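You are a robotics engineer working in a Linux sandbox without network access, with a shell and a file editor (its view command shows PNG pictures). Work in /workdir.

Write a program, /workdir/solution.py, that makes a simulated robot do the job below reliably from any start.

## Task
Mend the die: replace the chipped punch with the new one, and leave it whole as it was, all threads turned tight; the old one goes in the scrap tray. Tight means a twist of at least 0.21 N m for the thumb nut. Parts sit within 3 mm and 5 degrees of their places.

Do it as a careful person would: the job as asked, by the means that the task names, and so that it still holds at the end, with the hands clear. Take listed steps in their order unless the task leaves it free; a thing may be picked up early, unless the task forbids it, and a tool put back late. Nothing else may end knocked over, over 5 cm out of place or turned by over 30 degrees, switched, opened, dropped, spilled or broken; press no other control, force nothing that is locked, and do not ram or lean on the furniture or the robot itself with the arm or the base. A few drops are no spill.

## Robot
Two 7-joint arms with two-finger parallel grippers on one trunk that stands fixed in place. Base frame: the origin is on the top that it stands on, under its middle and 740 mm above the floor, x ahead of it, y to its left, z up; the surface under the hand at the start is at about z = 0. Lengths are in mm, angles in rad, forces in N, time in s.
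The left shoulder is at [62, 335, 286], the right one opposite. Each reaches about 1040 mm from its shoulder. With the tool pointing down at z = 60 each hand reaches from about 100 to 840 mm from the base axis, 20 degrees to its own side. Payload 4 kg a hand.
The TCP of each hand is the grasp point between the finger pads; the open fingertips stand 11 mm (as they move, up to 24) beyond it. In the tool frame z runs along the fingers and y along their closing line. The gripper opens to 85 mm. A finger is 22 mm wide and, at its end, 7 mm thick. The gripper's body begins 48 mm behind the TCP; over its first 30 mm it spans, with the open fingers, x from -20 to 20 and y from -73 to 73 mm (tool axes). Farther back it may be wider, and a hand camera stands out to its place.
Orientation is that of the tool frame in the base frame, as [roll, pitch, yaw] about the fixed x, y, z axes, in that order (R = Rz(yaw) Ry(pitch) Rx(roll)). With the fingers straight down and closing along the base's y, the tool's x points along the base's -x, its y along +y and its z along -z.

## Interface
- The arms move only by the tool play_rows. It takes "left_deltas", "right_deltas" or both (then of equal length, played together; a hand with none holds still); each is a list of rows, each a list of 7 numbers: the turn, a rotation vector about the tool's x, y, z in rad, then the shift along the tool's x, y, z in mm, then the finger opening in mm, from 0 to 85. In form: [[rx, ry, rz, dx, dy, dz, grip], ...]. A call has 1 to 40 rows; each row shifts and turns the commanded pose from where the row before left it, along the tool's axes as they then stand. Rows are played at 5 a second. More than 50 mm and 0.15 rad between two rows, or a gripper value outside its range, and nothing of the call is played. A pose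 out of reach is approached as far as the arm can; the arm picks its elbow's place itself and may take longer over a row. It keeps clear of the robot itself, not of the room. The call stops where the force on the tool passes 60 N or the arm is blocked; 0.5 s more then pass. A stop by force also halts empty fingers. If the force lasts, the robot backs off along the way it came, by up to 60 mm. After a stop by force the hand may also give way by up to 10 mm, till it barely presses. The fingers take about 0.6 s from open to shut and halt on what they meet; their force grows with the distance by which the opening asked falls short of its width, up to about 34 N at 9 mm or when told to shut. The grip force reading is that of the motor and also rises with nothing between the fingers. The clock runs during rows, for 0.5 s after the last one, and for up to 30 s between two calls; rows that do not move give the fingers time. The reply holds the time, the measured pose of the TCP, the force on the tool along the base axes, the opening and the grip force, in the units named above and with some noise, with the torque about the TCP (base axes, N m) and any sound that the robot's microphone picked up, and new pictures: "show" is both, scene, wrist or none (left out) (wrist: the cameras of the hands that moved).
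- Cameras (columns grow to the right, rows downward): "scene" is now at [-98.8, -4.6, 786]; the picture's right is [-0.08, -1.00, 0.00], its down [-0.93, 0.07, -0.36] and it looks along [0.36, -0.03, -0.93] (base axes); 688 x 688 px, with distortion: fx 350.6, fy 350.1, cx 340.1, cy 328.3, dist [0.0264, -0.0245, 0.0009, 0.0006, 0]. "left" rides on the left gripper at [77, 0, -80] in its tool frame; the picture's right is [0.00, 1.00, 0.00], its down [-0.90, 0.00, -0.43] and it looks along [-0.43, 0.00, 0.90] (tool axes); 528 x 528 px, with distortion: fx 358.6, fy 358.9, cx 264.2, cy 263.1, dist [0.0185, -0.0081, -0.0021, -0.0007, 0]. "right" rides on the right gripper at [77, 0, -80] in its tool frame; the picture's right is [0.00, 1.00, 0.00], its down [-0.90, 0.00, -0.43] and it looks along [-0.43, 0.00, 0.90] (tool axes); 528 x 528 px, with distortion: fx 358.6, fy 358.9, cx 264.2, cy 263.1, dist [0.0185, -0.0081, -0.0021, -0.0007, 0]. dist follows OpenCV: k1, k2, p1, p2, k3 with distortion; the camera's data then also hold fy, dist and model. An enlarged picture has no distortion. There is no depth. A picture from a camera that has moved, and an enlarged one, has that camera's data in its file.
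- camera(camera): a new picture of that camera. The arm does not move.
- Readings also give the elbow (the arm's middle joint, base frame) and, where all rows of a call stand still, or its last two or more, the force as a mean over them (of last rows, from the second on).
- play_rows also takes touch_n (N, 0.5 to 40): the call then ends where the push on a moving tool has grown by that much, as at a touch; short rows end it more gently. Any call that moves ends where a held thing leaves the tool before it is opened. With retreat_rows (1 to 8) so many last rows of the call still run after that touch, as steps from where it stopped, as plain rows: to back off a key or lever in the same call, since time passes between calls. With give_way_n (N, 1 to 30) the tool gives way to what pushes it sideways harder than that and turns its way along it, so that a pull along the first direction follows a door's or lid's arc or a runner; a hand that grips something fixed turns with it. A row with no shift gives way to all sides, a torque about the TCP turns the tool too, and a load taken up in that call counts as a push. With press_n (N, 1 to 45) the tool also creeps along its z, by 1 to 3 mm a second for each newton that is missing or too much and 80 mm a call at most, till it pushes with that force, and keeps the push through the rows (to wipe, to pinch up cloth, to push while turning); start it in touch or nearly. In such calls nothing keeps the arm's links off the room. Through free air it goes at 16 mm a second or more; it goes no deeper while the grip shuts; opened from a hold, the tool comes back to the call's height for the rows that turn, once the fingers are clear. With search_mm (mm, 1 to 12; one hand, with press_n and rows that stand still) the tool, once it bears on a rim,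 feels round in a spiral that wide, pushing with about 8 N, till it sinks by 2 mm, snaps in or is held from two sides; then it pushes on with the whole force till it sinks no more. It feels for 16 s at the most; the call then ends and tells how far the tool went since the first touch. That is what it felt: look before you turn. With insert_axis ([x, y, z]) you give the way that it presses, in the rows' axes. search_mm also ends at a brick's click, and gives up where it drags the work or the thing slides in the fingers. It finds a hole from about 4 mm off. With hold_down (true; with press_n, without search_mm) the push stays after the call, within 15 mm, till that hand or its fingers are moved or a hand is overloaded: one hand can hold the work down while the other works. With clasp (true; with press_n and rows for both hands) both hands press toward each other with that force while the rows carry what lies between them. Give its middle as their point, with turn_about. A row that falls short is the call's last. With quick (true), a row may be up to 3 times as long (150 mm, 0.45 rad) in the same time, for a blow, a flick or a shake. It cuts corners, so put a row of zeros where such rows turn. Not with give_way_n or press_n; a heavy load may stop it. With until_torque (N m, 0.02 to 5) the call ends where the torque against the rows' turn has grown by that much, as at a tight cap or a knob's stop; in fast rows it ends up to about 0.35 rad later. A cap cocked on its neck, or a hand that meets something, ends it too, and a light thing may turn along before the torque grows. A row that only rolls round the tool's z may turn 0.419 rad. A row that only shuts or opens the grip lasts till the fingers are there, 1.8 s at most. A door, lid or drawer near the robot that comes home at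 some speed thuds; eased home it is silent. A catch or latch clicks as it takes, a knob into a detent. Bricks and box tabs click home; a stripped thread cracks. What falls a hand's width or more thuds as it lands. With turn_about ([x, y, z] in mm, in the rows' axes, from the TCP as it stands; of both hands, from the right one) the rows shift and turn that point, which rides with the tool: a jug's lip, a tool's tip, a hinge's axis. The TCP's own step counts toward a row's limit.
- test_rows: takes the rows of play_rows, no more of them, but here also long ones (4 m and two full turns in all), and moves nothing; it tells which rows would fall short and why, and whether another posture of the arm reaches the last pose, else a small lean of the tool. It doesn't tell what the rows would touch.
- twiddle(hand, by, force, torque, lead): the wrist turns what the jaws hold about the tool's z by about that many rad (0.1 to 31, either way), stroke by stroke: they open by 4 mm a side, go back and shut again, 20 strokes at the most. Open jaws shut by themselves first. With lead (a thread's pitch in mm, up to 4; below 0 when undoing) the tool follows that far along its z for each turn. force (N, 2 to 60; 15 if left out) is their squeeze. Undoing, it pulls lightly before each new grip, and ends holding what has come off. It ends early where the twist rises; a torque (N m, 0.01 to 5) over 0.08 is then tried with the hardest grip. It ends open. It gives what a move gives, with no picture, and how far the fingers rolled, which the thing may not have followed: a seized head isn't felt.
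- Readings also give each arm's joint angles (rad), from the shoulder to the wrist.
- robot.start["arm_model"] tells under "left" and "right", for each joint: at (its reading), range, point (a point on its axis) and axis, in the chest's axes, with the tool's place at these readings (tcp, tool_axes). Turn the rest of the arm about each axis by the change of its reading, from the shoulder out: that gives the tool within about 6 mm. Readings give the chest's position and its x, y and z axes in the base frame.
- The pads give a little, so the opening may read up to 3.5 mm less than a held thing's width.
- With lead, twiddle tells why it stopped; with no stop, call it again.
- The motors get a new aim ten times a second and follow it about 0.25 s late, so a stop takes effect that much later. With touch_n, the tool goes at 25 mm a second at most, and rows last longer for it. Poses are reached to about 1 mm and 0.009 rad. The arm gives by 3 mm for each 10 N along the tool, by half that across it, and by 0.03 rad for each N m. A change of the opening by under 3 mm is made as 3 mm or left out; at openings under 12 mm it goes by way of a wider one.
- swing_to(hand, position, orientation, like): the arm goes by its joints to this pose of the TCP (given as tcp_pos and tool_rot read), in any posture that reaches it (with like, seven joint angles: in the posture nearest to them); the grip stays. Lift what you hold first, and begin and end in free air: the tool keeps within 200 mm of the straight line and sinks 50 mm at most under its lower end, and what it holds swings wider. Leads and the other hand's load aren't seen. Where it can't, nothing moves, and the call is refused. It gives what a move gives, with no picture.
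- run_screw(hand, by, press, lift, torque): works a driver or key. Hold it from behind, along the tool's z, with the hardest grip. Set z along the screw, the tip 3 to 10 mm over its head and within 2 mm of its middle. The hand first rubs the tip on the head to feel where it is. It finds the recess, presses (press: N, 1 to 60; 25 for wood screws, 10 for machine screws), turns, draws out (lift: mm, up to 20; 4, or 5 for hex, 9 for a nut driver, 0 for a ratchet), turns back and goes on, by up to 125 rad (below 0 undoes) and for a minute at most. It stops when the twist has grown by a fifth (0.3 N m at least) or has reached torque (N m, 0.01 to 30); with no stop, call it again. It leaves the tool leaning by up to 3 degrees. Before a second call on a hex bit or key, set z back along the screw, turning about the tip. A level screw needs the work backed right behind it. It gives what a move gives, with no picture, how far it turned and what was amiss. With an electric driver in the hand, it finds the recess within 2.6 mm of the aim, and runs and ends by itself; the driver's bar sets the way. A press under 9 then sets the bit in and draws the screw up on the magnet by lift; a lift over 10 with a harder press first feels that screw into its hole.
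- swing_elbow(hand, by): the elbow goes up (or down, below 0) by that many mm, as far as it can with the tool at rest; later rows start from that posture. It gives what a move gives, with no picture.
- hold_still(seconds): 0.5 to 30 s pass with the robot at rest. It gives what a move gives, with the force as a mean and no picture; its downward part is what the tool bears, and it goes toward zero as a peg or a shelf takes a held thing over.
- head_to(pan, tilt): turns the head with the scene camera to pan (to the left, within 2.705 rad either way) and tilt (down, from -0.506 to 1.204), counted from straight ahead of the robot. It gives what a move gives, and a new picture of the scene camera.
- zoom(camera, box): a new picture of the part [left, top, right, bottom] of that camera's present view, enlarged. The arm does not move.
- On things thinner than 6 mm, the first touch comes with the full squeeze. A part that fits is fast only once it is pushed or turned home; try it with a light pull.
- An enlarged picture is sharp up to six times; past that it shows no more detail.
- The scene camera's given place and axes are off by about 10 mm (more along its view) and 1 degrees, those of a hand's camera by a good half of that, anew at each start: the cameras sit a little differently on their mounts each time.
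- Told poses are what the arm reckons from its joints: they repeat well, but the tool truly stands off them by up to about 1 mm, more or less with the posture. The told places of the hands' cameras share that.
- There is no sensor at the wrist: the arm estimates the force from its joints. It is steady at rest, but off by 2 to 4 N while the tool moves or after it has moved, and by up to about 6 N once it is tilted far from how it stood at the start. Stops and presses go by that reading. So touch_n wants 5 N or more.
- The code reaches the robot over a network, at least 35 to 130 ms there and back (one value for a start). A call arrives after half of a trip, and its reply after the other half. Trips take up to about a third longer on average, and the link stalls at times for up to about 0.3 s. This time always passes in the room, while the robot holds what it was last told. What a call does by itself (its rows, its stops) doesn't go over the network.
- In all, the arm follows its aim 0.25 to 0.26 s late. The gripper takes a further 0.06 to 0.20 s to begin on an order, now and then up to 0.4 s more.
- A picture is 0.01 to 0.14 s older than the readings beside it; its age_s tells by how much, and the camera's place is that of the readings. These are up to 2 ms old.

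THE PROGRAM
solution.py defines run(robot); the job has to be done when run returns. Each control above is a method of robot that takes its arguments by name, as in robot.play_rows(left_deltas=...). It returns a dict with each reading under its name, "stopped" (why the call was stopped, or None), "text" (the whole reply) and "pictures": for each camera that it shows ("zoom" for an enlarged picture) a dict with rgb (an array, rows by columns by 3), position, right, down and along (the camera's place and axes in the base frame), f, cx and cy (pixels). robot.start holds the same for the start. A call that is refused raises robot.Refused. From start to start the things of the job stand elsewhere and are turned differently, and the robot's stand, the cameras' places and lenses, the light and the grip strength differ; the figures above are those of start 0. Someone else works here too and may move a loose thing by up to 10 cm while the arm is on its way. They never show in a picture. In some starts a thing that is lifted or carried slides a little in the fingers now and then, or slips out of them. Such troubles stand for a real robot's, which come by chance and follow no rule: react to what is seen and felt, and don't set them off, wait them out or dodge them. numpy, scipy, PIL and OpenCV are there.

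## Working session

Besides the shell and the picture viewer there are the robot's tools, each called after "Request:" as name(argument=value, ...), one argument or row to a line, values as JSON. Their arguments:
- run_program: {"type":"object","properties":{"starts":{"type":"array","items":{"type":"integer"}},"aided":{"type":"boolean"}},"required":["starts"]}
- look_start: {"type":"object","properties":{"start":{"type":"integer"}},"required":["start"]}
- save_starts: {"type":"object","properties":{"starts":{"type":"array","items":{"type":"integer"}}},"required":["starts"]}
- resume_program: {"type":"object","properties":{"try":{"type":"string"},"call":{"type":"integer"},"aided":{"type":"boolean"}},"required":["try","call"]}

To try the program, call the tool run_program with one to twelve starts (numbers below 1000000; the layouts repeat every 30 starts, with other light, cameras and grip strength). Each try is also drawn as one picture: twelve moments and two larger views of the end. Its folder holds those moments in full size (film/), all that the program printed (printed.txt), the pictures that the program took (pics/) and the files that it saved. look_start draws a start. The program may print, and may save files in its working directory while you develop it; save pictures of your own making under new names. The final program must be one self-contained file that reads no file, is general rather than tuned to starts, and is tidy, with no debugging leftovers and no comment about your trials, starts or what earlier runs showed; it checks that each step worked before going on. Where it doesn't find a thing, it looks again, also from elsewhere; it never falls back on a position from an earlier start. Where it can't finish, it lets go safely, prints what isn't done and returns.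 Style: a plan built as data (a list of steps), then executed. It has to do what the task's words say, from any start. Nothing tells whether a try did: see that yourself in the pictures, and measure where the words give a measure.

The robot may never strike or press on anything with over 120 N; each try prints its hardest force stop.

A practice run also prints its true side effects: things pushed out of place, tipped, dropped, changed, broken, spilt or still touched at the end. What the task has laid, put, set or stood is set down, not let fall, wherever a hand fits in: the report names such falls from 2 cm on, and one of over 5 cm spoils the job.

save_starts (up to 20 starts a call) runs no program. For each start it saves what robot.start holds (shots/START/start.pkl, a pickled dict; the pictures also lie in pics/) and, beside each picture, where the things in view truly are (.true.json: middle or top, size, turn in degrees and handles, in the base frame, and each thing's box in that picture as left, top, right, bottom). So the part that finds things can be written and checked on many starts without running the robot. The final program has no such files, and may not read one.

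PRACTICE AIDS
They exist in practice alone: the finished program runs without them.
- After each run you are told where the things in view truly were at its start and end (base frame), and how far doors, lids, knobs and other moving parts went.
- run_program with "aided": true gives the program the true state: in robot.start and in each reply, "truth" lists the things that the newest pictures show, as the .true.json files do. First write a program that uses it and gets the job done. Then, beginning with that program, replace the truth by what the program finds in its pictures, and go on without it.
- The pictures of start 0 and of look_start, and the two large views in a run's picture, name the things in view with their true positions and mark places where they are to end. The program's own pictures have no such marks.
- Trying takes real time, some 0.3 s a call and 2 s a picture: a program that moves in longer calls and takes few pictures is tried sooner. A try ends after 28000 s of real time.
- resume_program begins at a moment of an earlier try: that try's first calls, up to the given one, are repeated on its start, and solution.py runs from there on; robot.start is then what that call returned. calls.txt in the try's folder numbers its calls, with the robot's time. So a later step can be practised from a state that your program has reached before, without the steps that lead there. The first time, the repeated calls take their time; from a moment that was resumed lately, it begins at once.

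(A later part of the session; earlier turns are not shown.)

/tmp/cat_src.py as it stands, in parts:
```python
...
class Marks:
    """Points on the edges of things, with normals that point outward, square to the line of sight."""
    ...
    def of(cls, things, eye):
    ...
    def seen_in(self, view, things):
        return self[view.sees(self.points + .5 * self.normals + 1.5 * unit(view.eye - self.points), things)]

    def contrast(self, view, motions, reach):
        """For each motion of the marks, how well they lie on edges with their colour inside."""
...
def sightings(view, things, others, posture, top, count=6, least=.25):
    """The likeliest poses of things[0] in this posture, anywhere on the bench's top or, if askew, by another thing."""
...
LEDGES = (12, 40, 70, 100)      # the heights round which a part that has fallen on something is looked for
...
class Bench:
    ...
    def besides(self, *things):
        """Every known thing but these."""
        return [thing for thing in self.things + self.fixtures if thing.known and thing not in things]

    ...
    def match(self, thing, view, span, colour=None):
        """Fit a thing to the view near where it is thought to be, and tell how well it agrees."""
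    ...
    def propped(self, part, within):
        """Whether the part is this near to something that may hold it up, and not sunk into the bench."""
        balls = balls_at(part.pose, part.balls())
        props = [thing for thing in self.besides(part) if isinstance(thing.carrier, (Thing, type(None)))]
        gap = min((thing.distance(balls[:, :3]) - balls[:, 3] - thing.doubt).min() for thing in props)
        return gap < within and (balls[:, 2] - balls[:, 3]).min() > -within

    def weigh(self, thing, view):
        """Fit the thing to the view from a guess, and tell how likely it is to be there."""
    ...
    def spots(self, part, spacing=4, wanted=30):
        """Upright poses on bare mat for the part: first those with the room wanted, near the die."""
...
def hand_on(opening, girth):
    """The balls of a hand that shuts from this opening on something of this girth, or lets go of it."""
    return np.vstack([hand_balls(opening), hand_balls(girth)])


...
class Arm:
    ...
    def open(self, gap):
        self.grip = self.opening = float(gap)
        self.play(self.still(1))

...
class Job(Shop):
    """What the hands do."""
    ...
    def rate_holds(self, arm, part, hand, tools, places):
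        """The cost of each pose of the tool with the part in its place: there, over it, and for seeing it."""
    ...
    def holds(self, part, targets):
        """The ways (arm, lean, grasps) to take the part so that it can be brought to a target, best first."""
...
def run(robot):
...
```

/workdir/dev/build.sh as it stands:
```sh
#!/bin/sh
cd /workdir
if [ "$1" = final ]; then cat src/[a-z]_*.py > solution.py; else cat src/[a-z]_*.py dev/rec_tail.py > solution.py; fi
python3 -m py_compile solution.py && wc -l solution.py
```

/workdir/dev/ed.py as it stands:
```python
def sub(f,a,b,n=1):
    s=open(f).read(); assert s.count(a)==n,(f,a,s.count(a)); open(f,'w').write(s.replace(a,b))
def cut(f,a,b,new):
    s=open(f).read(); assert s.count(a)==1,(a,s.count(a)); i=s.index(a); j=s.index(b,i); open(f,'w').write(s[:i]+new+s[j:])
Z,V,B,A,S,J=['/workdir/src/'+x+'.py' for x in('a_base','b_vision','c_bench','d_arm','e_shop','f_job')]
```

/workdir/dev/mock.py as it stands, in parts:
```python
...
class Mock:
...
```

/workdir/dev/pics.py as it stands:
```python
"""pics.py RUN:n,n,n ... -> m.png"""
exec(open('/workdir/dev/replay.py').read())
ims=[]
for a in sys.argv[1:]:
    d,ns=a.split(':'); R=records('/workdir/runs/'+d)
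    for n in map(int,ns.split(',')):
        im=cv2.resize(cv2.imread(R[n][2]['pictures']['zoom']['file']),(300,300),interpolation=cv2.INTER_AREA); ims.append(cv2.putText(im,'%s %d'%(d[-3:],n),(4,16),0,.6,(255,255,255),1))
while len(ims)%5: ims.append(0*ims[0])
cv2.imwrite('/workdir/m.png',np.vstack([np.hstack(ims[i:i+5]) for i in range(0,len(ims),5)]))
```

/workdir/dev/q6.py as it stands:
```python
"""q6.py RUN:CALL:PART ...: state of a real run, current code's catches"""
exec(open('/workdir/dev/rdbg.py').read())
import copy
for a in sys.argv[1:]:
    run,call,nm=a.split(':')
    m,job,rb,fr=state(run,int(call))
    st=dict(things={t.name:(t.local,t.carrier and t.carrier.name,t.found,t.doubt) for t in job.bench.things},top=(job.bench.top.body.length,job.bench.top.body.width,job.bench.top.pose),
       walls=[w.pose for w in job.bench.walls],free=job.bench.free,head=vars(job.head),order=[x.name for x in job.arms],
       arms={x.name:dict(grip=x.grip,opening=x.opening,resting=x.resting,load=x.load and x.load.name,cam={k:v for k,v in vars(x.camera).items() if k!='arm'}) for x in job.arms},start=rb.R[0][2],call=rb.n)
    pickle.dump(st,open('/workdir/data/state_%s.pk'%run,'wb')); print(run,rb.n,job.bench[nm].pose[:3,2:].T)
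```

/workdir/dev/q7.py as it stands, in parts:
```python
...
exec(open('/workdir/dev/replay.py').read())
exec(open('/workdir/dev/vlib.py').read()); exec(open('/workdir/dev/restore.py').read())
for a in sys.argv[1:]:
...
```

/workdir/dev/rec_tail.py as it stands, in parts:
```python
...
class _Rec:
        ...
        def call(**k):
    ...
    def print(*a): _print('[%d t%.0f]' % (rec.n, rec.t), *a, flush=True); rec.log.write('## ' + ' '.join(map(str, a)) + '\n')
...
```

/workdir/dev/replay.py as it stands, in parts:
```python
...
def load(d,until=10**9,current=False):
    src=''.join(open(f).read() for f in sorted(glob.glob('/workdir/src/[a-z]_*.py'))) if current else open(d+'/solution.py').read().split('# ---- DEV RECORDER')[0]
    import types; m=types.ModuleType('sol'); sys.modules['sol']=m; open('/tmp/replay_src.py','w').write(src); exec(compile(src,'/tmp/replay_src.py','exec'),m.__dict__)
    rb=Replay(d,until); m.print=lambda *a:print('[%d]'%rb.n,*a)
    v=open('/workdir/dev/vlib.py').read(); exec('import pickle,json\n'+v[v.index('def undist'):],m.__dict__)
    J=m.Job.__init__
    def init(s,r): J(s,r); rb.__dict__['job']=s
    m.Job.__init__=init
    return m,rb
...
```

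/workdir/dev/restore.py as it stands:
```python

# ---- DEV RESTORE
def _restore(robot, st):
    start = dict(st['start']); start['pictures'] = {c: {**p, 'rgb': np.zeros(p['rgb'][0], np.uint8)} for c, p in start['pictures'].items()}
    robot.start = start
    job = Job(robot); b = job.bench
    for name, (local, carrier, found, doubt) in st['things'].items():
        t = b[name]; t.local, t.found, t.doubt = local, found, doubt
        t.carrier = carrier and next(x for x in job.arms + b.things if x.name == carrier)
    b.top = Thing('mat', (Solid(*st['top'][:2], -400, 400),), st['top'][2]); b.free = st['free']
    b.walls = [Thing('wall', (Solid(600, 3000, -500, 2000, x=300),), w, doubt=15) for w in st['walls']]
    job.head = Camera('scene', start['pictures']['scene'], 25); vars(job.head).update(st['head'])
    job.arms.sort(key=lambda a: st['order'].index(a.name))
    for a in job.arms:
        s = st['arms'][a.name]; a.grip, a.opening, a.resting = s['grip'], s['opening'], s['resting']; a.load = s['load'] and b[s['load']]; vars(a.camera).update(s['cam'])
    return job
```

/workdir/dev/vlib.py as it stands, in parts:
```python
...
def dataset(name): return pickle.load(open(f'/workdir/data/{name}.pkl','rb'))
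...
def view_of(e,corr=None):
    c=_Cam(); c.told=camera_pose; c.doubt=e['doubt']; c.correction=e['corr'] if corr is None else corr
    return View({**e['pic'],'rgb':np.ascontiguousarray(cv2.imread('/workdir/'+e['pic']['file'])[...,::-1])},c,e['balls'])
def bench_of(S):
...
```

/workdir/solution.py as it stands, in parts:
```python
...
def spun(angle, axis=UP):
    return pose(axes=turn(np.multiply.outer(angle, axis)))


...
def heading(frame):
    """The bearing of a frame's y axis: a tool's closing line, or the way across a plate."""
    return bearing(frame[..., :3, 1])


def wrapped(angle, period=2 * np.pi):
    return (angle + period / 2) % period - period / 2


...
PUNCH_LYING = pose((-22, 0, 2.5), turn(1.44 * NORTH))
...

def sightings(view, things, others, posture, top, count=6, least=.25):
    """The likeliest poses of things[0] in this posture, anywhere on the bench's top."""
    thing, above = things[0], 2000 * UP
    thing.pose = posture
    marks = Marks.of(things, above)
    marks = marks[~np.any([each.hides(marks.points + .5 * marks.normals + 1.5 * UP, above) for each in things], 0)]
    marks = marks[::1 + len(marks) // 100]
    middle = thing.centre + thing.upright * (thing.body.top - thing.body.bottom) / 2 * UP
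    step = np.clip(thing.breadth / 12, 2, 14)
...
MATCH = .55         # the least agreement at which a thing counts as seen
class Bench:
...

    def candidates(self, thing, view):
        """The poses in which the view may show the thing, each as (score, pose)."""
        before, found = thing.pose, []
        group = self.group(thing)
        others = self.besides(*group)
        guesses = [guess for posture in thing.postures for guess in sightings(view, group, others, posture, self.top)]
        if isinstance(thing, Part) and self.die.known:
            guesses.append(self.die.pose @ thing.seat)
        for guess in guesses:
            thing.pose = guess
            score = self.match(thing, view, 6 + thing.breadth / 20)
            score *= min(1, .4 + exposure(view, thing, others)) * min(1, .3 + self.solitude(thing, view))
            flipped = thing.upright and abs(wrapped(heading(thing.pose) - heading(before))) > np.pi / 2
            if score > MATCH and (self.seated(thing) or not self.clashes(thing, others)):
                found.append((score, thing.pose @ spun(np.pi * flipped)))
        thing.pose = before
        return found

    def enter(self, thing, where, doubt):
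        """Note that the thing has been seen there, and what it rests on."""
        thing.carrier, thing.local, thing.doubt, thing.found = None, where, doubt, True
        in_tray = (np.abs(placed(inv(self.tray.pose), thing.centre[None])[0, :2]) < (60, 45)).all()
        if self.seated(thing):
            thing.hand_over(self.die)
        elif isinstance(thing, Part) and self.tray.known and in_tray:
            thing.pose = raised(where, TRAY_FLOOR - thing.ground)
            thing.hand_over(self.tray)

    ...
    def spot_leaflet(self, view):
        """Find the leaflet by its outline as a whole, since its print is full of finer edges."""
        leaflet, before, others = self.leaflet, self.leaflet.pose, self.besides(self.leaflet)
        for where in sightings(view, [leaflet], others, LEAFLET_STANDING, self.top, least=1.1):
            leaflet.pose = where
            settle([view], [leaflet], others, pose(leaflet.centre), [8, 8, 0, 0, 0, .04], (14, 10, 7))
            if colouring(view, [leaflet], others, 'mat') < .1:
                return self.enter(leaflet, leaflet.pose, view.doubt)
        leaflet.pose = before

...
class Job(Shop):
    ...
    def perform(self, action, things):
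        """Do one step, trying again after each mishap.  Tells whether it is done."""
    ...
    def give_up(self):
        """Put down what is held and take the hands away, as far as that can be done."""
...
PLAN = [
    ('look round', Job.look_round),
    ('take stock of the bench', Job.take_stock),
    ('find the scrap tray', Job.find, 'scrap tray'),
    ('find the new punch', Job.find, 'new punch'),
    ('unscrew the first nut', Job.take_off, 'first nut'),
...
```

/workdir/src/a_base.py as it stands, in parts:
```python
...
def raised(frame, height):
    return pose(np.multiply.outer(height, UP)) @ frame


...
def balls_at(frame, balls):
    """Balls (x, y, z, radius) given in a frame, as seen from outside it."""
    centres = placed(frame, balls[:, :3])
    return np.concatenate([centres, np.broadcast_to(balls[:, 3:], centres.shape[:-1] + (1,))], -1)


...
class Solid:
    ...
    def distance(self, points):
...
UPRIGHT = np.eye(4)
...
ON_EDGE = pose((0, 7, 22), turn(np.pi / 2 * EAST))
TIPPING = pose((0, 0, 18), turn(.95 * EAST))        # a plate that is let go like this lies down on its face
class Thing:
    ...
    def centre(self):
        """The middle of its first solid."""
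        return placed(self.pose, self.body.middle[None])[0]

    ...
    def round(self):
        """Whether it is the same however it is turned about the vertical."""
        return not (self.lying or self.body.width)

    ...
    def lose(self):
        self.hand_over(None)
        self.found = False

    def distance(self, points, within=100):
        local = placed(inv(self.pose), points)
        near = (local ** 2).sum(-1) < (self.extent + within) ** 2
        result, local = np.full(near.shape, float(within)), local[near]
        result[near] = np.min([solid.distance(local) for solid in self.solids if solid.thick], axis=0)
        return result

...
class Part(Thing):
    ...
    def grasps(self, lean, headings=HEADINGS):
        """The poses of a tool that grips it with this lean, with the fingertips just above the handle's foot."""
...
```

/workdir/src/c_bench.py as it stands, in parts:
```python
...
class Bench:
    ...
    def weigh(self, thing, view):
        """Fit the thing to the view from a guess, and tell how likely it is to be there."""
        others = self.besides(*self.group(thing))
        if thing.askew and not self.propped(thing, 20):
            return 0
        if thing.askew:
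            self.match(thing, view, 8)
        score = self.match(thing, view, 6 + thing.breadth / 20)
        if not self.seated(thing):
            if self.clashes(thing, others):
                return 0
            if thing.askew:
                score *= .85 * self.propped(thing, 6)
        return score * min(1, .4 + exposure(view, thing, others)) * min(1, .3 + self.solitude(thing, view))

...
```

```bash
cd /workdir; export OMP_NUM_THREADS=1 OPENBLAS_NUM_THREADS=1; cat > /tmp/q.py <<'E'
import sys
__name__='x'; exec(open('/workdir/dev/mock.py').read())
mk=Mock(304,4,False)
def ld(s,part):
    b=s.bench; print(part.pose, part.girth)
    for nm,sp in(('tip',b.spots(part,wanted=60)@TIPPING),('edge',b.spots(part,spacing=8,wanted=100)@ON_EDGE)):
        print(nm,len(sp),[(a.name,l) for a,l,g in s.holds(part,sp)])
    hand=hand_on(part.opening,part.girth)
    for arm in s.arms:
        g=part.grasps(0.); print(arm.name,s.rate_holds(arm,part,hand,g,part.pose), g[0])
        B=balls_at(g[0],hand); print([(t.name,round((t.distance(B[:,:3])-B[:,3]).min(),1)) for t in b.besides(part)])
    sys.exit()
Job.lay_down=ld
import io,contextlib
run(mk)
E
timeout 400 python3 /tmp/q.py | tail -22 | cut -c1-330
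```

```text
lift off the shank plate
lift off the backing plate
put the chipped punch in the scrap tray
put in the new punch
put back the backing plate
  the right arm was stopped: the held thing left
[[  0.71  -0.     0.71 255.54]
 [  0.71   0.    -0.71 249.13]
 [ -0.     1.     0.    22.  ]
 [  0.     0.     0.     1.  ]] 18
tip 3600 []
edge 1048 []
right [inf inf] [[  0.71   0.71   0.   261.89]
 [  0.71  -0.71  -0.   242.75]
 [ -0.     0.    -1.    40.75]
 [  0.     0.     0.     1.  ]]
[('die', np.float64(-0.8)), ('leaflet', np.float64(105.2)), ('scrap tray', np.float64(53.0)), ('rack', np.float64(53.0)), ('first nut', np.float64(53.0)), ('second nut', np.float64(39.9)), ('shank plate', np.float64(53.0)), ('chipped punch', np.float64(53.0)), ('new punch', np.float64(53.0)), ('mast', np.float64(53.0)), ('pole',
left [inf inf] [[  0.71   0.71   0.   261.89]
 [  0.71  -0.71  -0.   242.75]
 [ -0.     0.    -1.    40.75]
 [  0.     0.     0.     1.  ]]
[('die', np.float64(-0.8)), ('leaflet', np.float64(105.2)), ('scrap tray', np.float64(53.0)), ('rack', np.float64(53.0)), ('first nut', np.float64(53.0)), ('second nut', np.float64(39.9)), ('shank plate', np.float64(53.0)), ('chipped punch', np.float64(53.0)), ('new punch', np.float64(53.0)), ('mast', np.float64(53.0)), ('pole',
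```

```bash
cd /workdir; export OMP_NUM_THREADS=1 OPENBLAS_NUM_THREADS=1; cat > dev/t26.py <<'E'
"""ranks of the guesses that lead to the truth"""
exec(open('/workdir/dev/vlib.py').read())
TN={'first nut':'thumb nut','second nut':'thumb nut','new punch':'punch'}
for a in sys.argv[1:]:
    run,nm,ns=a.split(':'); D=dataset('028_start'+run)
    for e in [e for e in D if e['n'] in map(int,ns.split(','))]:
        b=bench_of(e['before']); t=b[nm]; v=view_of(e); t.lose(); o=b.besides(t); out=[]; low=[]
        for level in LEDGES:
            for k,p in enumerate(t.postures):
                for r,g in enumerate(sightings(v,[t],o,raised(p,level),b.top)):
                    t.pose=g
                    if not b.propped(t,20): continue
                    c=Marks.of([t],v.eye).seen_in(v,[t]+o); c=c.contrast(v,UPRIGHT[None],3)[0] if len(c) else 0
                    s1=b.match(t,v,8); s2=b.match(t,v,6+t.breadth/20)
                    if s2>.55: out.append('L%d p%d r%d c%.2f %.2f %.2f %s'%(level,k,r,c,s1,s2,t.centre.round()))
                    else: low.append((round(c,1),round(s1,1)))
        print(run,e['n'],out,'\n   false c',sorted(float(x[0]) for x in low)[::-1][:12],len(low),'s1>.25:',sum(x[1]>.25 for x in low))
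E
python3 dev/t26.py '263:backing plate:520,544' '262:backing plate:431' > /tmp/a.txt & python3 dev/t26.py '265:first nut:189,214' '264:shank plate:281' > /tmp/b.txt; wait; cat /tmp/a.txt /tmp/b.txt | cut -c1-700
```

```text
263 520 ['L12 p1 r0 c1.34 0.64 0.64 [111. -70.  34.]', 'L12 p1 r1 c1.18 0.29 0.67 [ 110. -107.   71.]', 'L12 p1 r4 c1.05 0.00 0.74 [105. -43.  12.]', 'L40 p1 r0 c1.34 0.71 0.70 [ 110. -109.   75.]', 'L40 p1 r1 c1.12 0.42 0.67 [ 113. -121.   88.]', 'L40 p1 r2 c1.09 0.68 0.68 [ 109. -154.   59.]', 'L70 p0 r0 c0.89 0.52 1.00 [  99. -149.  114.]', 'L70 p1 r0 c1.43 0.81 0.81 [ 109. -124.   88.]', 'L100 p0 r0 c1.50 1.00 1.00 [  99. -149.  114.]', 'L100 p0 r4 c0.77 0.34 1.00 [  99. -149.  114.]', 'L100 p1 r0 c1.34 0.72 0.71 [ 112. -155.  117.]', 'L100 p1 r3 c1.01 0.38 0.65 [ 112. -164.  127.]'] 
   false c [1.3, 1.2, 1.1, 1.1, 1.0, 1.0, 1.0, 0.9, 0.8, 0.8, 0.8, 0.8] 36 s1>.25: 15
263 544 ['L70 p0 r2 c0.82 0.40 0.82 [  98. -149.  114.]', 'L100 p0 r0 c1.33 0.82 0.82 [  98. -149.  114.]'] 
   false c [1.0, 1.0, 0.9, 0.9, 0.9, 0.8, 0.8, 0.8, 0.8, 0.8, 0.8, 0.8] 46 s1>.25: 8
262 431 ['L12 p0 r0 c1.77 1.00 1.00 [ 148. -125.   16.]', 'L12 p0 r1 c1.12 0.57 0.56 [ 167. -120.   24.]', 'L12 p1 r0 c0.96 0.53 0.56 [ 161. -150.   33.]', 'L40 p0 r0 c1.48 0.79 1.00 [ 148. -125.   16.]'] 
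   false c [1.1, 1.1, 1.1, 1.0, 0.9, 0.9, 0.9, 0.9, 0.9, 0.9, 0.9, 0.9] 44 s1>.25: 31
265 189 ['L40 p1 r1 c0.82 0.28 0.61 [ 194. -178.   46.]', 'L40 p2 r2 c0.55 0.90 0.96 [ 193. -192.  107.]', 'L70 p0 r0 c0.75 0.92 0.93 [ 193. -192.  107.]', 'L70 p2 r0 c1.11 0.79 0.75 [ 193. -191.  105.]', 'L70 p2 r1 c0.62 0.46 0.73 [ 193. -191.  105.]', 'L70 p2 r3 c0.31 0.96 1.00 [ 201. -121.  111.]', 'L100 p0 r0 c2.00 0.93 0.93 [ 193. -192.  107.]', 'L100 p0 r1 c1.97 1.00 0.96 [ 201. -121.  111.]', 'L100 p0 r2 c0.90 0.35 0.80 [ 193. -192.  106.]', 'L100 p0 r3 c0.83 0.68 0.96 [ 201. -122.  112.]', 'L100 p0 r4 c0.70 0.84 0.83 [ 194. -193.  107.]', 'L100 p0 r5 c0.75 0.83 0.83 [ 194. -193.  107.]', 'L100 p1 r1 c0.88 0.55 0.56 [ 196. -194.  137.]', 'L100 p2 r0 c1.35 0.83 0.83 [ 194. -193.  107.]
   false c [1.1, 1.1, 1.1, 1.1, 1.1, 1.0, 1.0, 1.0, 0.9, 0.9, 0.9, 0.9] 35 s1>.25: 11
265 214 ['L100 p0 r0 c1.82 1.00 1.00 [ 201. -121.  110.]', 'L100 p0 r1 c1.93 0.66 0.61 [ 193. -191.  103.]', 'L100 p0 r2 c0.80 0.50 0.65 [ 211. -224.  148.]', 'L100 p0 r5 c0.76 1.00 1.00 [ 202. -122.  111.]', 'L100 p1 r0 c0.84 0.49 0.55 [ 190. -181.   89.]', 'L100 p1 r1 c1.05 0.27 0.70 [ 198. -111.  101.]', 'L100 p1 r2 c0.86 0.54 0.58 [ 199. -197.  118.]', 'L100 p2 r0 c1.13 0.61 0.64 [ 193. -190.  102.]', 'L100 p2 r1 c0.92 1.00 1.00 [ 201. -121.  110.]', 'L100 p2 r3 c0.73 0.59 0.61 [ 193. -191.  103.]', 'L100 p2 r5 c0.74 0.23 1.00 [ 201. -121.  110.]'] 
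   false c [1.4, 1.2, 1.1, 0.9, 0.9, 0.9, 0.9, 0.9, 0.8, 0.8, 0.8, 0.8] 34 s1>.25: 5
264 281 ['L12 p1 r0 c1.34 0.80 0.80 [ 228. -170.   24.]', 'L12 p1 r3 c1.00 0.31 0.64 [ 231. -162.   11.]', 'L40 p1 r0 c1.26 0.66 0.78 [ 228. -170.   23.]'] 
   false c [0.9, 0.9, 0.9, 0.9, 0.9, 0.9, 0.9, 0.8, 0.8, 0.8, 0.8, 0.8] 42 s1>.25: 31
```

```bash
cd /workdir; export OMP_NUM_THREADS=1 OPENBLAS_NUM_THREADS=1; cat > /tmp/e6.py <<'E'
exec(open('/workdir/dev/ed.py').read())
cut(B,"    def candidates(self","    def enter(self",'''    def guesses(self, thing, view, level):
        """Poses in which the view may show the thing at about this level.  High up, it can only lie flat."""
        group, flat = self.group(thing), PUNCH_LYING if thing.body.flanks else UPRIGHT
        limits = (2, 1) if level else (6, .25)
        for posture in thing.postures if level < 20 else [flat]:
            yield from sightings(view, group, self.besides(*group), raised(posture, level), self.top, *limits)
        if isinstance(thing, Part) and self.die.known and not level:
            yield self.die.pose @ thing.seat

    def candidates(self, thing, view):
        """The poses in which the view may show the thing, each as (score, pose).  A part may lie on other things."""
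        before, carrier, found, thing.carrier = thing.local, thing.carrier, [], None
        facing = heading(carrier.pose @ before if carrier else before)
        for level in (0, *LEDGES) if isinstance(thing, Part) else (0,):
            for thing.pose in self.guesses(thing, view, level):
                score = self.weigh(thing, view)
                flipped = thing.upright and abs(wrapped(heading(thing.pose) - facing)) > np.pi / 2
                if score > MATCH:
                    found.append((score, thing.pose @ spun(np.pi * flipped)))
            if any(score > .8 for score, _ in found):
                break
        thing.local, thing.carrier = before, carrier
        return found

''')
sub(B,"""        before, carrier, found, thing.carrier = thing.local, thing.carrier, [], None
        facing = heading(carrier.pose @ before if carrier else before)
""","""        before, carrier, facing, found = thing.local, thing.carrier, heading(thing.pose), []
        thing.carrier = None
""")
sub(B,"""            for thing.pose in self.guesses(thing, view, level):
""","""            for guess in self.guesses(thing, view, level):
                thing.pose = guess
""")
sub(B,"""        if thing.askew and not self.propped(thing, 20):
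            return 0
        if thing.askew:
            self.match(thing, view, 8)
""","""        if thing.askew and not (self.propped(thing, 20) and self.match(thing, view, 8) > MATCH / 2):
            return 0
""")
sub(V,"top, count=6, least=.25):","top, count, least):")
sub(B,"self.top, least=1.1):","self.top, 6, 1.1):")
E
python3 /tmp/e6.py; cat dev/rdbg.py; cat > dev/mkresume.py <<'E'
"""mkresume.py 'RUN:step,step' ...: solution.py that goes on from saved states (chosen by the robot's place) at those steps of the plan"""
import sys,glob,pickle,base64,zlib
S=[]
for a in sys.argv[1:]:
    run,steps=a.split(':'); st=pickle.load(open('/workdir/data/state_%s.pk'%run,'rb')); st['steps']=[int(x) for x in steps.split(',')]; S.append(st)
src=''.join(open(f).read() for f in sorted(glob.glob('/workdir/src/[a-z]_*.py')))+open('/workdir/dev/restore.py').read()
src+='''
import pickle, base64, zlib
_ST = pickle.loads(zlib.decompress(base64.b64decode(%r)))
Job.screw_down = lambda self, nut: None
def run(robot):
    st = min(_ST, key=lambda s: abs(s['t'] - robot.start['t']) + norm(np.subtract(s['at'], robot.start['left_tcp_pos'])))
    job = _restore(robot, st); job.link.call('hold_still', seconds=.5)
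    for text, action, *names in [PLAN[k] for k in st['steps']]:
        print(text)
        if not job.perform(action, [job.bench[name] for name in names]): job.give_up(); print('NOT DONE'); return
    print('done')
'''%(base64.b64encode(zlib.compress(pickle.dumps(S))).decode())+open('/workdir/dev/rec_tail.py').read()
open('/workdir/solution.py','w').write(src); print(len(src))
E
sed -i "s/start=rb.R\[0\]\[2\],call=rb.n)/start=rb.R[0][2],call=rb.n,t=job.link.readings['t'],at=job.link.readings['left_tcp_pos'])/" dev/q6.py; for s in 263:516 264:258 265:183 274:491 260:356 262:499; do grep -m1 "^${s#*:} " runs/028_start${s%:*}/log.txt | cut -c1-120;  grep -E "^ *${s#*:}[ :.]" runs/028_start${s%:*}/calls.txt | cut -c1-100; done
```

```text
"""exec; state(run, call) -> m (module), job at the first mishap at or after that call"""
exec(open('/workdir/dev/replay.py').read())
class Halt(BaseException): pass
def state(d,call,current=False):
    m,rb=load('/workdir/runs/'+d,current=current); box={}
    def pr(*a):
        if rb.n>=call: box['exc']=sys.exc_info(); print('halt',rb.n,*a); raise Halt
    m.print=pr
    try: play(m,rb)
    except Halt: pass
    del m.print
    src=open('/workdir/dev/dbg.py').read(); exec(src[src.index('def plan_map'):src.index('def until')]+src[src.index('def why'):src.index("if __name__=='__main__'")],m.__dict__)
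    fr={}; tb=box['exc'][2] if box.get('exc') else None
    while tb: fr[tb.tb_frame.f_code.co_name]=tb.tb_frame.f_locals; tb=tb.tb_next
    return m,rb.job,rb,fr
def at(d,call,current=False):
    """state just before this call would be made"""
    m,rb=load('/workdir/runs/'+d,until=call-1,current=current); m.print=lambda *a:None; fr={}
    try: m.run(rb)
    except End:
        tb=sys.exc_info()[2]
        while tb: fr[tb.tb_frame.f_code.co_name]=tb.tb_frame.f_locals; tb=tb.tb_next
    del m.print
    src=open('/workdir/dev/dbg.py').read(); exec(src[src.index('def plan_map'):src.index('def until')]+src[src.index('def why'):src.index("if __name__=='__main__'")],m.__dict__)
    return m,rb.job,rb,fr
516 t826.8 R2117 hold_still [_call<swing<travel<get_over]   
516 826.8 s hold_still
258 t479.0 R1409 hold_still [_call<swing<travel<get_over]   
258 479.0 s hold_still
183 t304.6 R842 hold_still [_call<swing<travel<get_over]   
183 304.6 s hold_still
491 t844.1 R1957 hold_still [_call<swing<travel<get_over]   
491 844.1 s hold_still
356 t645.1 R1673 hold_still [_call<swing<travel<get_over]   
356 645.1 s hold_still
499 t808.1 R2169 hold_still [_call<swing<travel<get_over]   
499 808.1 s hold_still
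```

```bash
cd /workdir; export OMP_NUM_THREADS=1 OPENBLAS_NUM_THREADS=1; python3 dev/q6.py '028_start263:516:backing plate' '028_start265:183:first nut' '028_start260:356:chipped punch' > /tmp/a.txt 2>&1 & python3 dev/q6.py '028_start264:258:shank plate' '028_start274:491:backing plate' '028_start262:499:chipped punch' > /tmp/b.txt 2>&1; wait; cat /tmp/a.txt /tmp/b.txt | cut -c1-200; python3 dev/mkresume.py 028_start263:10 028_start264:6,11 028_start265:4,12 028_start274:10 028_start260:8 028_start262:8; python3 dev/t25.py '264:shank plate:262,281' '263:backing plate:520,544,552' '265:first nut:189,214' '262:backing plate:431'
```

```text
halt 516   DROP backing plate at [ 106. -150.  171.]
028_start263 516 [[  -0.      0.01    1.  ]
 [ 105.84 -149.47  147.76]]
halt 183   DROP first nut at [ 191. -156.  168.]
028_start265 183 [[   0.     -0.      1.  ]
 [ 191.07 -157.13  142.05]]
halt 356   DROP chipped punch at [ 317. -257.  187.]
028_start260 356 [[  -0.01   -0.01    1.  ]
 [ 314.42 -258.81  130.4 ]]
halt 258   DROP shank plate at [ 245. -146.  174.]
028_start264 258 [[  -0.01    0.      1.  ]
 [ 244.71 -145.03  136.99]]
halt 491   DROP backing plate at [263. 204. 175.]
028_start274 491 [[ -0.01  -0.     1.  ]
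 [265.21 203.99 148.57]]
halt 499   DROP chipped punch at [ 334. -374.  194.]
028_start262 499 [[  -0.     -0.01    1.  ]
 [ 331.43 -372.81  136.11]]
158383
264 262 l 0.87 [ 227. -169.   22.] tilt 90   | true [241.0, -170.0, 22.0] 90 n=1 3.0s
264 281 l 0.80 [ 228. -170.   24.] tilt 88   | true [241.0, -170.0, 22.0] 90 n=2 5.4s
263 520 l 0.85 [  99. -149.  114.] tilt 11 askew  | true [98.0, -149.0, 113.0] 12 n=1 4.7s
263 544 l 0.70 [  98. -149.  114.] tilt 12 askew  | true [98.0, -149.0, 113.0] 12 n=1 4.5s
263 552 l none 4.1s [[98.0, -149.0, 113.0]]
265 189 l 0.82 [ 194. -192.  107.] tilt 2 askew  | true [192.0, -193.0, 105.0] 180 n=1 3.6s
265 214 l none 4.5s [[192.0, -193.0, 105.0], [200.0, -120.0, 105.0]]
262 431 l 0.85 [ 148. -125.   16.] tilt 9 askew  | true [146.0, -124.0, 15.0] 8 n=2 5.2s
```

Request:
resume_program(
  try="028_start265",
  call=183,
  aided=true,
)

```text
start 265: the program ran to its end; ended at 705 s after 238 calls; force stops 0; side effects: none; picture: runs/029_start265/film.png
truly, at the start (base frame, mm): die base middle [181.0, -169.0, 57.0], turned 69.0 degrees; punch plate middle [181.0, -169.0, 65.0], turned 69.0 degrees; punch middle [109.0, -26.0, 22.0], turned -57.0 degrees; backing plate middle [181.0, -169.0, 79.0], turned 69.0 degrees; shank plate middle [181.0, -169.0, 106.0], turned 69.0 degrees; thumb nut middle [163.0, -218.0, 105.0], turned 69.0 degrees; thumb nut middle [200.0, -120.0, 105.0], turned 69.0 degrees; scrap tray top [145.0, 96.0, 4.0], turned 111.0 degrees
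truly, at the end (base frame, mm): die base middle [181.0, -169.0, 57.0], turned 69.0 degrees; die spring middle [163.0, -217.0, 40.0], turned 69.0 degrees; punch plate middle [181.0, -169.0, 65.0], turned 69.0 degrees; punch middle [109.0, -26.0, 22.0], turned -57.0 degrees; backing plate middle [181.0, -169.0, 79.0], turned 69.0 degrees; shank plate middle [181.0, -169.0, 106.0], turned 69.0 degrees; thumb nut middle [163.0, -218.0, 113.0], turned -35.0 degrees; thumb nut middle [200.0, -120.0, 105.0], turned 69.0 degrees; scrap tray top [145.0, 96.0, 4.0], turned 111.0 degrees; scrap tray middle [145.0, 96.0, 13.0], turned 111.0 degrees; leaflet middle [-215.0, -153.0, 133.0], turned 75.0 degrees
[1 t306] unscrew the first nut
[18 t332]   the first nut is not where it was
[51 t384]   no hold brings the first nut there
[55 t388]   no hold brings the first nut there
[108 t482]   the first nut is not where it was
[187 t626] screw the first nut on tight
[202 t655]   the first nut is not where it was
[238 t704] done
```

Request:
resume_program(
  try="028_start264",
  call=258,
  aided=true,
)

```text
start 264: the program ran to its end; ended at 665 s after 113 calls; force stops 0; side effects: none; picture: runs/030_start264/film.png
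truly, at the start (base frame, mm): die base middle [175.0, -128.0, 57.0], turned -103.0 degrees; punch plate middle [175.0, -128.0, 65.0], turned -103.0 degrees; punch middle [253.0, -259.0, 22.0], turned 50.0 degrees; backing plate middle [175.0, -128.0, 79.0], turned -103.0 degrees; shank plate middle [175.0, -128.0, 106.0], turned -103.0 degrees; thumb nut middle [187.0, -77.0, 105.0], turned -103.0 degrees; thumb nut middle [164.0, -179.0, 105.0], turned -103.0 degrees; scrap tray top [340.0, -549.0, 4.0], turned -51.0 degrees; leaflet middle [518.0, -79.0, 133.0], turned -58.0 degrees; scrap tray middle [340.0, -549.0, 13.0], turned -51.0 degrees
truly, at the end (base frame, mm): die base middle [175.0, -129.0, 57.0], turned -103.0 degrees; die spring middle [164.0, -179.0, 40.0], turned -103.0 degrees; punch plate middle [175.0, -128.0, 65.0], turned -103.0 degrees; punch middle [253.0, -259.0, 22.0], turned 50.0 degrees; backing plate middle [175.0, -128.0, 79.0], turned -103.0 degrees; shank plate middle [175.0, -129.0, 106.0], turned -102.0 degrees; thumb nut middle [301.0, -81.0, 8.0], turned 2.0 degrees; thumb nut middle [283.0, -139.0, 8.0], turned 32.0 degrees; scrap tray top [340.0, -549.0, 4.0], turned -51.0 degrees; leaflet middle [518.0, -79.0, 133.0], turned -58.0 degrees
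[1 t480] lift off the shank plate
[25 t511]   the shank plate is not where it was
[33 t526] put back the shank plate
[74 t597]   the shank plate has moved
[113 t664] done
```

Request:
resume_program(
  try="028_start274",
  call=491,
  aided=true,
)

```text
start 274: the program ran to its end; ended at 3409 s after 1662 calls; force stops 0; side effects: none; picture: runs/031_start274/film.png
truly, at the start (base frame, mm): die base middle [250.0, 141.0, 57.0], turned -141.0 degrees; punch plate middle [250.0, 141.0, 65.0], turned -141.0 degrees; punch middle [152.0, -29.0, 22.0], turned -41.0 degrees; backing plate middle [250.0, 141.0, 79.0], turned -141.0 degrees; shank plate middle [250.0, 141.0, 106.0], turned -141.0 degrees; thumb nut middle [290.0, 174.0, 105.0], turned -141.0 degrees; thumb nut middle [209.0, 109.0, 105.0], turned -141.0 degrees; scrap tray top [50.0, -175.0, 4.0], turned -113.0 degrees; leaflet middle [503.0, 275.0, 133.0], turned -78.0 degrees
truly, at the end (base frame, mm): die base middle [239.0, 124.0, 57.0], turned -140.0 degrees; die spring middle [199.0, 91.0, 40.0], turned -140.0 degrees; punch plate middle [240.0, 124.0, 65.0], turned -140.0 degrees; pilot pin middle [257.0, 138.0, 62.0], turned -139.0 degrees; pilot pin middle [223.0, 110.0, 62.0], turned -143.0 degrees; punch middle [240.0, 124.0, 62.0], turned -2.0 degrees; backing plate middle [400.0, -61.0, 9.0], turned -179.0 degrees; shank plate middle [341.0, 21.0, 18.0], turned -179.0 degrees; thumb nut middle [340.0, 241.0, 8.0], turned -46.0 degrees; thumb nut middle [359.0, 101.0, 8.0], turned -19.0 degrees; chipped punch middle [52.0, -176.0, 26.0], turned -147.0 degrees; scrap tray top [50.0, -175.0, 4.0], turned -113.0 degrees
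[1 t845] put back the backing plate
[2 t845]   the backing plate cannot be put there as it is held
[3 t845]   the backing plate cannot be put there as it is held
[9 t851]   there is no room for the backing plate after all
[32 t884]   the backing plate is not where it was
[101 t1002]   the backing plate has moved
[230 t1215]   the backing plate does not go down
[341 t1378]   the backing plate does not go down
[494 t1604]   the backing plate does not go down
[594 t1758]   the backing plate does not go down
[686 t1901]   the backing plate does not go down
[785 t2054]   the backing plate does not go down
[934 t2290]   the backing plate does not go down
[1016 t2408]   the right arm was stopped: stopped in row 3 (right hand): the arm was blocked; the commanded pose is now the measured one
[1017 t2411]   the backing plate has slipped out of the fingers
[1046 t2450]   the die has moved
[1196 t2701]   the backing plate does not go down
[1244 t2772]   the right arm was stopped: stopped in row 5 (right hand): the held thing left the tool; the commanded pose is now the measured one
[1380 t2969]   the backing plate does not go down
[1488 t3130]   the backing plate does not go down
[1636 t3363]   the backing plate does not go down
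[1662 t3409] NOT DONE
```

```bash
cd /workdir; dev/build.sh final; sed -n '95,135p' runs/031_start274/log.txt | cut -c1-170; tail -1 runs/031_start274/log.txt | cut -c1-100; tail -1 runs/030_start264/log.txt | cut -c1-100;  tail -1 runs/029_start265/log.txt | cut -c1-100
```

```text
2132 solution.py
90 t987.6 R182 test_rows [accepts<travel<travel<look_below] every row is in reach  
91 t987.6 R183 zoom [view<check_hold<lower<put] right [31, 52, 506, 527]  
92 t993.2 R194 play_rows [play<probe<approach<lower] r [321.7, -140.7, 51.3] rot [-2.53, 0.01, 1.07] F [-1.5, -2.9, -5.0] tz -0.28 gap 17.8 gf 33.6  
93 t993.2 R195 zoom [view<check_hold<lower<put] right [31, 51, 507, 527]  
94 t994.5 R197 play_rows [play<follow<move<align] r [321.7, -140.7, 51.8] rot [-2.52, 0.01, 1.08] F [-1.5, -2.1, -5.8] tz -0.16 gap 17.8 gf 32.8  
95 t995.5 R199 play_rows [play<follow<move<align] r [322.4, -140.7, 51.0] rot [-2.53, 0.0, 1.07] F [-1.7, -0.9, -6.1] tz -0.02 gap 17.8 gf 33.0  
96 t996.6 R201 play_rows [play<follow<move<align] r [322.4, -140.5, 51.3] rot [-2.52, 0.01, 1.07] F [-0.9, -0.7, -5.7] tz -0.04 gap 17.8 gf 32.7  
97 t999.2 R206 play_rows [play<probe<feel<lower] r [322.9, -141.1, 38.8] rot [-2.52, 0.01, 1.07] F [-0.5, -0.6, -4.9] tz -0.07 gap 17.8 gf 32.8 stopped in row 10 (right h
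98 t1000.2 R208 play_rows [play<open<put<shift] r [323.0, -141.1, 38.3] rot [-2.53, 0.01, 1.07] F [-0.6, -0.8, -2.9] tz -0.07 gap 30.8 gf 0.0  
99 t1002.0 R209 play_rows [play<follow<move<put] r [346.1, -154.1, 75.2] rot [-2.53, 0.01, 1.07] F [-4.0, -0.1, -1.7] tz -0.18 gap 30.8 gf 0.1  
100 t1002.0 R210 zoom [view<locate<put<shift] right [78, 84, 450, 456]  
101 t1002.0 R212 zoom [view<locate<put<shift] right [0, 0, 528, 528]  
##   the backing plate has moved
102 t1009.5 R219 play_rows [play<probe<feel<recover] r [345.7, -153.2, 174.7] rot [-2.53, 0.01, 1.07] F [-3.2, -0.4, -4.0] tz -0.11 gap 30.8 gf 0.1  
103 t1012.4 R222 swing_to [swing<travel<travel<rest] r [400.5, -384.9, 236.1] rot [-2.75, 0.12, 0.25] F [0.2, 1.6, -0.9] tz -0.05 gap 30.8 gf 0.0  
104 t1014.6 R223 swing_to [swing<travel<travel<rest] r [285.6, -592.1, 307.5] rot [-2.98, 0.12, -0.65] F [-1.4, 1.2, -2.5] tz 0.13 gap 30.8 gf 0.1  
105 t1016.7 R225 swing_to [swing<travel<travel<rest] r [63.9, -663.4, 386.5] rot [3.14, -0.0, -1.57] F [-1.4, -1.1, -1.2] tz 0.05 gap 30.8 gf 0.0  
106 t1016.7 R225 test_rows [accepts<travel<travel<rest] every row is in reach  
107 t1018.1 R226 play_rows [play<open<hover<take] l [63.5, 664.0, 385.8] rot [-3.14, -0.0, 1.57] F [-0.2, -2.1, -0.6] tz -0.11 gap 56.7 gf 0.0  
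108 t1020.6 R228 swing_to [swing<travel<get_over<hover] l [300.9, 631.1, 365.7] rot [-3.13, 0.0, 0.66] F [-0.2, -1.4, -1.1] tz -0.13 gap 56.7 gf 0.0  
109 t1023.0 R230 swing_to [swing<travel<get_over<hover] l [482.8, 432.1, 340.6] rot [-3.13, 0.01, -0.24] F [0.4, -0.3, -0.1] tz -0.05 gap 56.7 gf 0.1  
110 t1025.6 R232 swing_to [swing<travel<get_over<hover] l [499.3, 132.8, 307.8] rot [-3.13, 0.01, -1.15] F [0.3, 0.3, -1.3] tz -0.07 gap 56.7 gf 0.1  
111 t1028.0 R234 swing_to [swing<travel<get_over<hover] l [307.3, -133.5, 269.8] rot [-3.14, 0.0, -2.06] F [0.0, 0.0, -1.9] tz -0.08 gap 56.7 gf 0.0  
112 t1028.0 R234 test_rows [accepts<travel<get_over<hover] every row is in reach  
113 t1029.8 R235 play_rows [play<follow<move<travel] l [308.0, -133.3, 168.9] rot [-3.14, -0.0, -2.06] F [-0.9, -1.9, -0.1] tz -0.06 gap 56.7 gf 0.1  
114 t1029.8 R236 zoom [view<locate<hover<take] left [125, 86, 372, 333]  
115 t1035.3 R240 play_rows [play<probe<approach<straddle] l [305.8, -132.5, 56.1] rot [3.14, -0.0, -2.06] F [-0.6, -2.1, -0.7] tz 0.12 gap 56.7 gf 0.0  
116 t1035.3 R241 zoom [view<locate<straddle<take] left [28, 80, 444, 496]  
117 t1036.6 R242 play_rows [play<follow<move<align] l [306.7, -131.6, 56.6] rot [-3.14, -0.0, -2.06] F [-0.4, -2.5, -1.9] tz 0.06 gap 56.7 gf 0.1  
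118 t1037.6 R243 play_rows [play<follow<move<align] l [306.7, -130.8, 56.5] rot [3.14, 0.0, -2.07] F [-0.7, -1.4, -2.6] tz 0.05 gap 56.7 gf 0.1  
119 t1038.7 R243 play_rows [play<follow<move<align] l [306.6, -131.1, 56.2] rot [-3.14, -0.0, -2.06] F [-0.1, -0.6, -2.2] tz 0.0 gap 56.7 gf 0.1  
120 t1041.5 R246 play_rows [play<probe<straddle<take] l [306.9, -131.4, 24.2] rot [3.13, 0.0, -2.06] F [0.6, -0.8, -0.1] tz 0.1 gap 56.7 gf 0.0  
121 t1043.3 R249 play_rows [play<shut<take<carry] l [306.9, -130.9, 24.2] rot [3.14, 0.0, -2.06] F [-0.1, -0.5, -0.3] tz 0.07 gap 44.1 gf 32.6  
122 t1044.3 R251 play_rows [play<shut<take<carry] l [307.0, -131.1, 24.2] rot [3.14, 0.0, -2.06] F [0.4, -0.9, 0.5] tz 0.03 gap 44.1 gf 33.1  
123 t1046.3 R254 play_rows [play<probe<feel<lift] l [306.7, -131.3, 29.0] rot [3.14, 0.0, -2.06] F [-1.9, -1.4, -3.8] tz -0.16 gap 44.1 gf 33.0  
124 t1047.7 R256 play_rows [play<probe<feel<lift] l [307.1, -131.5, 40.4] rot [3.14, 0.0, -2.06] F [-0.5, -1.0, -2.2] tz -0.19 gap 44.1 gf 32.7  
125 t1047.7 R257 zoom [view<check_hold<put<carry] left [0, 27, 500, 527]  
126 t1050.2 R261 play_rows [play<follow<move<travel] l [306.9, -130.3, 169.4] rot [3.13, 0.0, -2.06] F [0.8, 0.2, -4.2] tz -0.12 gap 44.1 gf 32.6  
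127 t1054.5 R269 swing_to [swing<travel<get_over<put] l [300.4, 7.1, 181.1] rot [3.14, 0.0, -0.69] F [0.6, -2.1, -2.8] tz 0.04 gap 44.1 gf 32.6  
128 t1058.8 R276 swing_to [swing<travel<get_over<put] l [248.0, 142.2, 170.0] rot [3.13, 0.01, 0.68] F [-0.3, -1.4, -4.1] tz -0.01 gap 44.1 gf 33.0  
129 t1058.8 R276 test_rows [accepts<travel<get_over<put] every row is in reach  
## NOT DONE
## done
## done
```

```bash
cd /workdir; export OMP_NUM_THREADS=1 OPENBLAS_NUM_THREADS=1; awk '$1>129 && $1<175' runs/031_start274/log.txt | grep -E "feel|zoom" | cut -c1-150 | head -24; cat dev/flip_tail.py | head -20; python3 dev/pics.py 031_start274:100,101,114,116,125,$(awk '$1>129 && $1<175 && /zoom/ {printf "%s,",$1}' runs/031_start274/log.txt | cut -d, -f1-5)
```

```text
132 t1060.6 R280 zoom [view<locate<look_below<put] left [0, 10, 400, 410]  
135 t1062.7 R285 zoom [view<check_hold<lower<put] left [0, 21, 506, 527]  
137 t1065.0 R290 zoom [view<check_hold<lower<put] left [0, 20, 507, 527]  
142 t1074.1 R308 play_rows [play<probe<feel<lower] l [248.4, 141.0, 108.5] rot [3.14, 0.01, 0.67] F [0.6, -2.4, -2.3] tz 0.01 gap 44.1 gf 32.5 stopped
143 t1075.4 R311 play_rows [play<probe<feel<lower] l [248.3, 140.9, 108.4] rot [3.14, 0.01, 0.68] F [0.4, -1.9, -2.4] tz -0.03 gap 44.1 gf 33.1 stoppe
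145 t1077.4 R316 zoom [view<check_hold<lower<put] left [0, 20, 507, 527]  
147 t1083.3 R329 play_rows [play<probe<feel<lower] l [248.1, 140.6, 108.4] rot [3.14, 0.01, 0.67] F [2.4, 0.1, -2.7] tz -0.01 gap 44.1 gf 32.7 stopped
148 t1084.7 R334 play_rows [play<probe<feel<lower] l [248.1, 140.7, 108.4] rot [3.14, 0.01, 0.67] F [2.5, 0.4, -2.6] tz -0.04 gap 44.1 gf 32.8 stopped
150 t1086.7 R339 zoom [view<check_hold<lower<put] left [0, 20, 507, 527]  
154 t1093.7 R351 play_rows [play<probe<feel<lower] l [248.1, 141.5, 118.1] rot [3.13, 0.02, 0.67] F [0.3, -2.1, -3.4] tz -0.15 gap 44.1 gf 32.7 stoppe
156 t1095.6 R356 zoom [view<check_hold<lower<put] left [0, 20, 507, 527]  
158 t1101.4 R366 play_rows [play<probe<feel<lower] l [249.2, 141.2, 108.8] rot [3.14, 0.02, 0.68] F [-1.2, -1.9, -3.9] tz 0.08 gap 44.1 gf 33.0 stoppe
159 t1102.8 R370 play_rows [play<probe<feel<lower] l [249.1, 141.1, 108.3] rot [3.14, 0.02, 0.68] F [-0.3, -1.4, -4.4] tz 0.08 gap 44.1 gf 32.7 stoppe
161 t1104.8 R374 zoom [view<check_hold<lower<put] left [0, 20, 507, 527]  
163 t1109.8 R383 play_rows [play<probe<feel<lower] l [249.1, 141.8, 118.3] rot [3.14, 0.03, 0.68] F [0.4, -1.1, -1.9] tz 0.07 gap 44.1 gf 32.4 stopped
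165 t1111.7 R388 zoom [view<check_hold<lower<put] left [0, 20, 507, 527]  
170 t1120.0 R402 play_rows [play<probe<feel<lower] l [248.4, 142.1, 116.9] rot [3.13, 0.04, 0.66] F [0.2, -1.3, -2.6] tz -0.1 gap 44.1 gf 33.3 stopped
172 t1121.8 R407 zoom [view<check_hold<lower<put] left [0, 20, 507, 527]  

# ---- DEV FLIP TEST
def _turn(job, nut, posture):
    job.find(nut)
    if nut.carrier in job.arms:
        job.set_aside(nut.carrier)
    if nut.posture is not posture:
        spots = job.bench.spots(nut, spacing=8, wanted=100) @ posture
        if not job.holds(nut, spots):
            job.make_room(nut)
            raise Mishap('made room')
        job.shift(nut, spots)
    print('now', nut.pose[:3, 3].round(1), nut.pose[:3, 2].round(2))
def _rim(job, nut): _turn(job, nut, NUT_ON_RIM)
def _over(job, nut):
    job.find(nut)
    if nut.upright: _turn(job, nut, NUT_ON_RIM)
    _turn(job, nut, NUT_OVER)
def _views(job, nut):
    job.find(nut); arm = job.arms[0]
```

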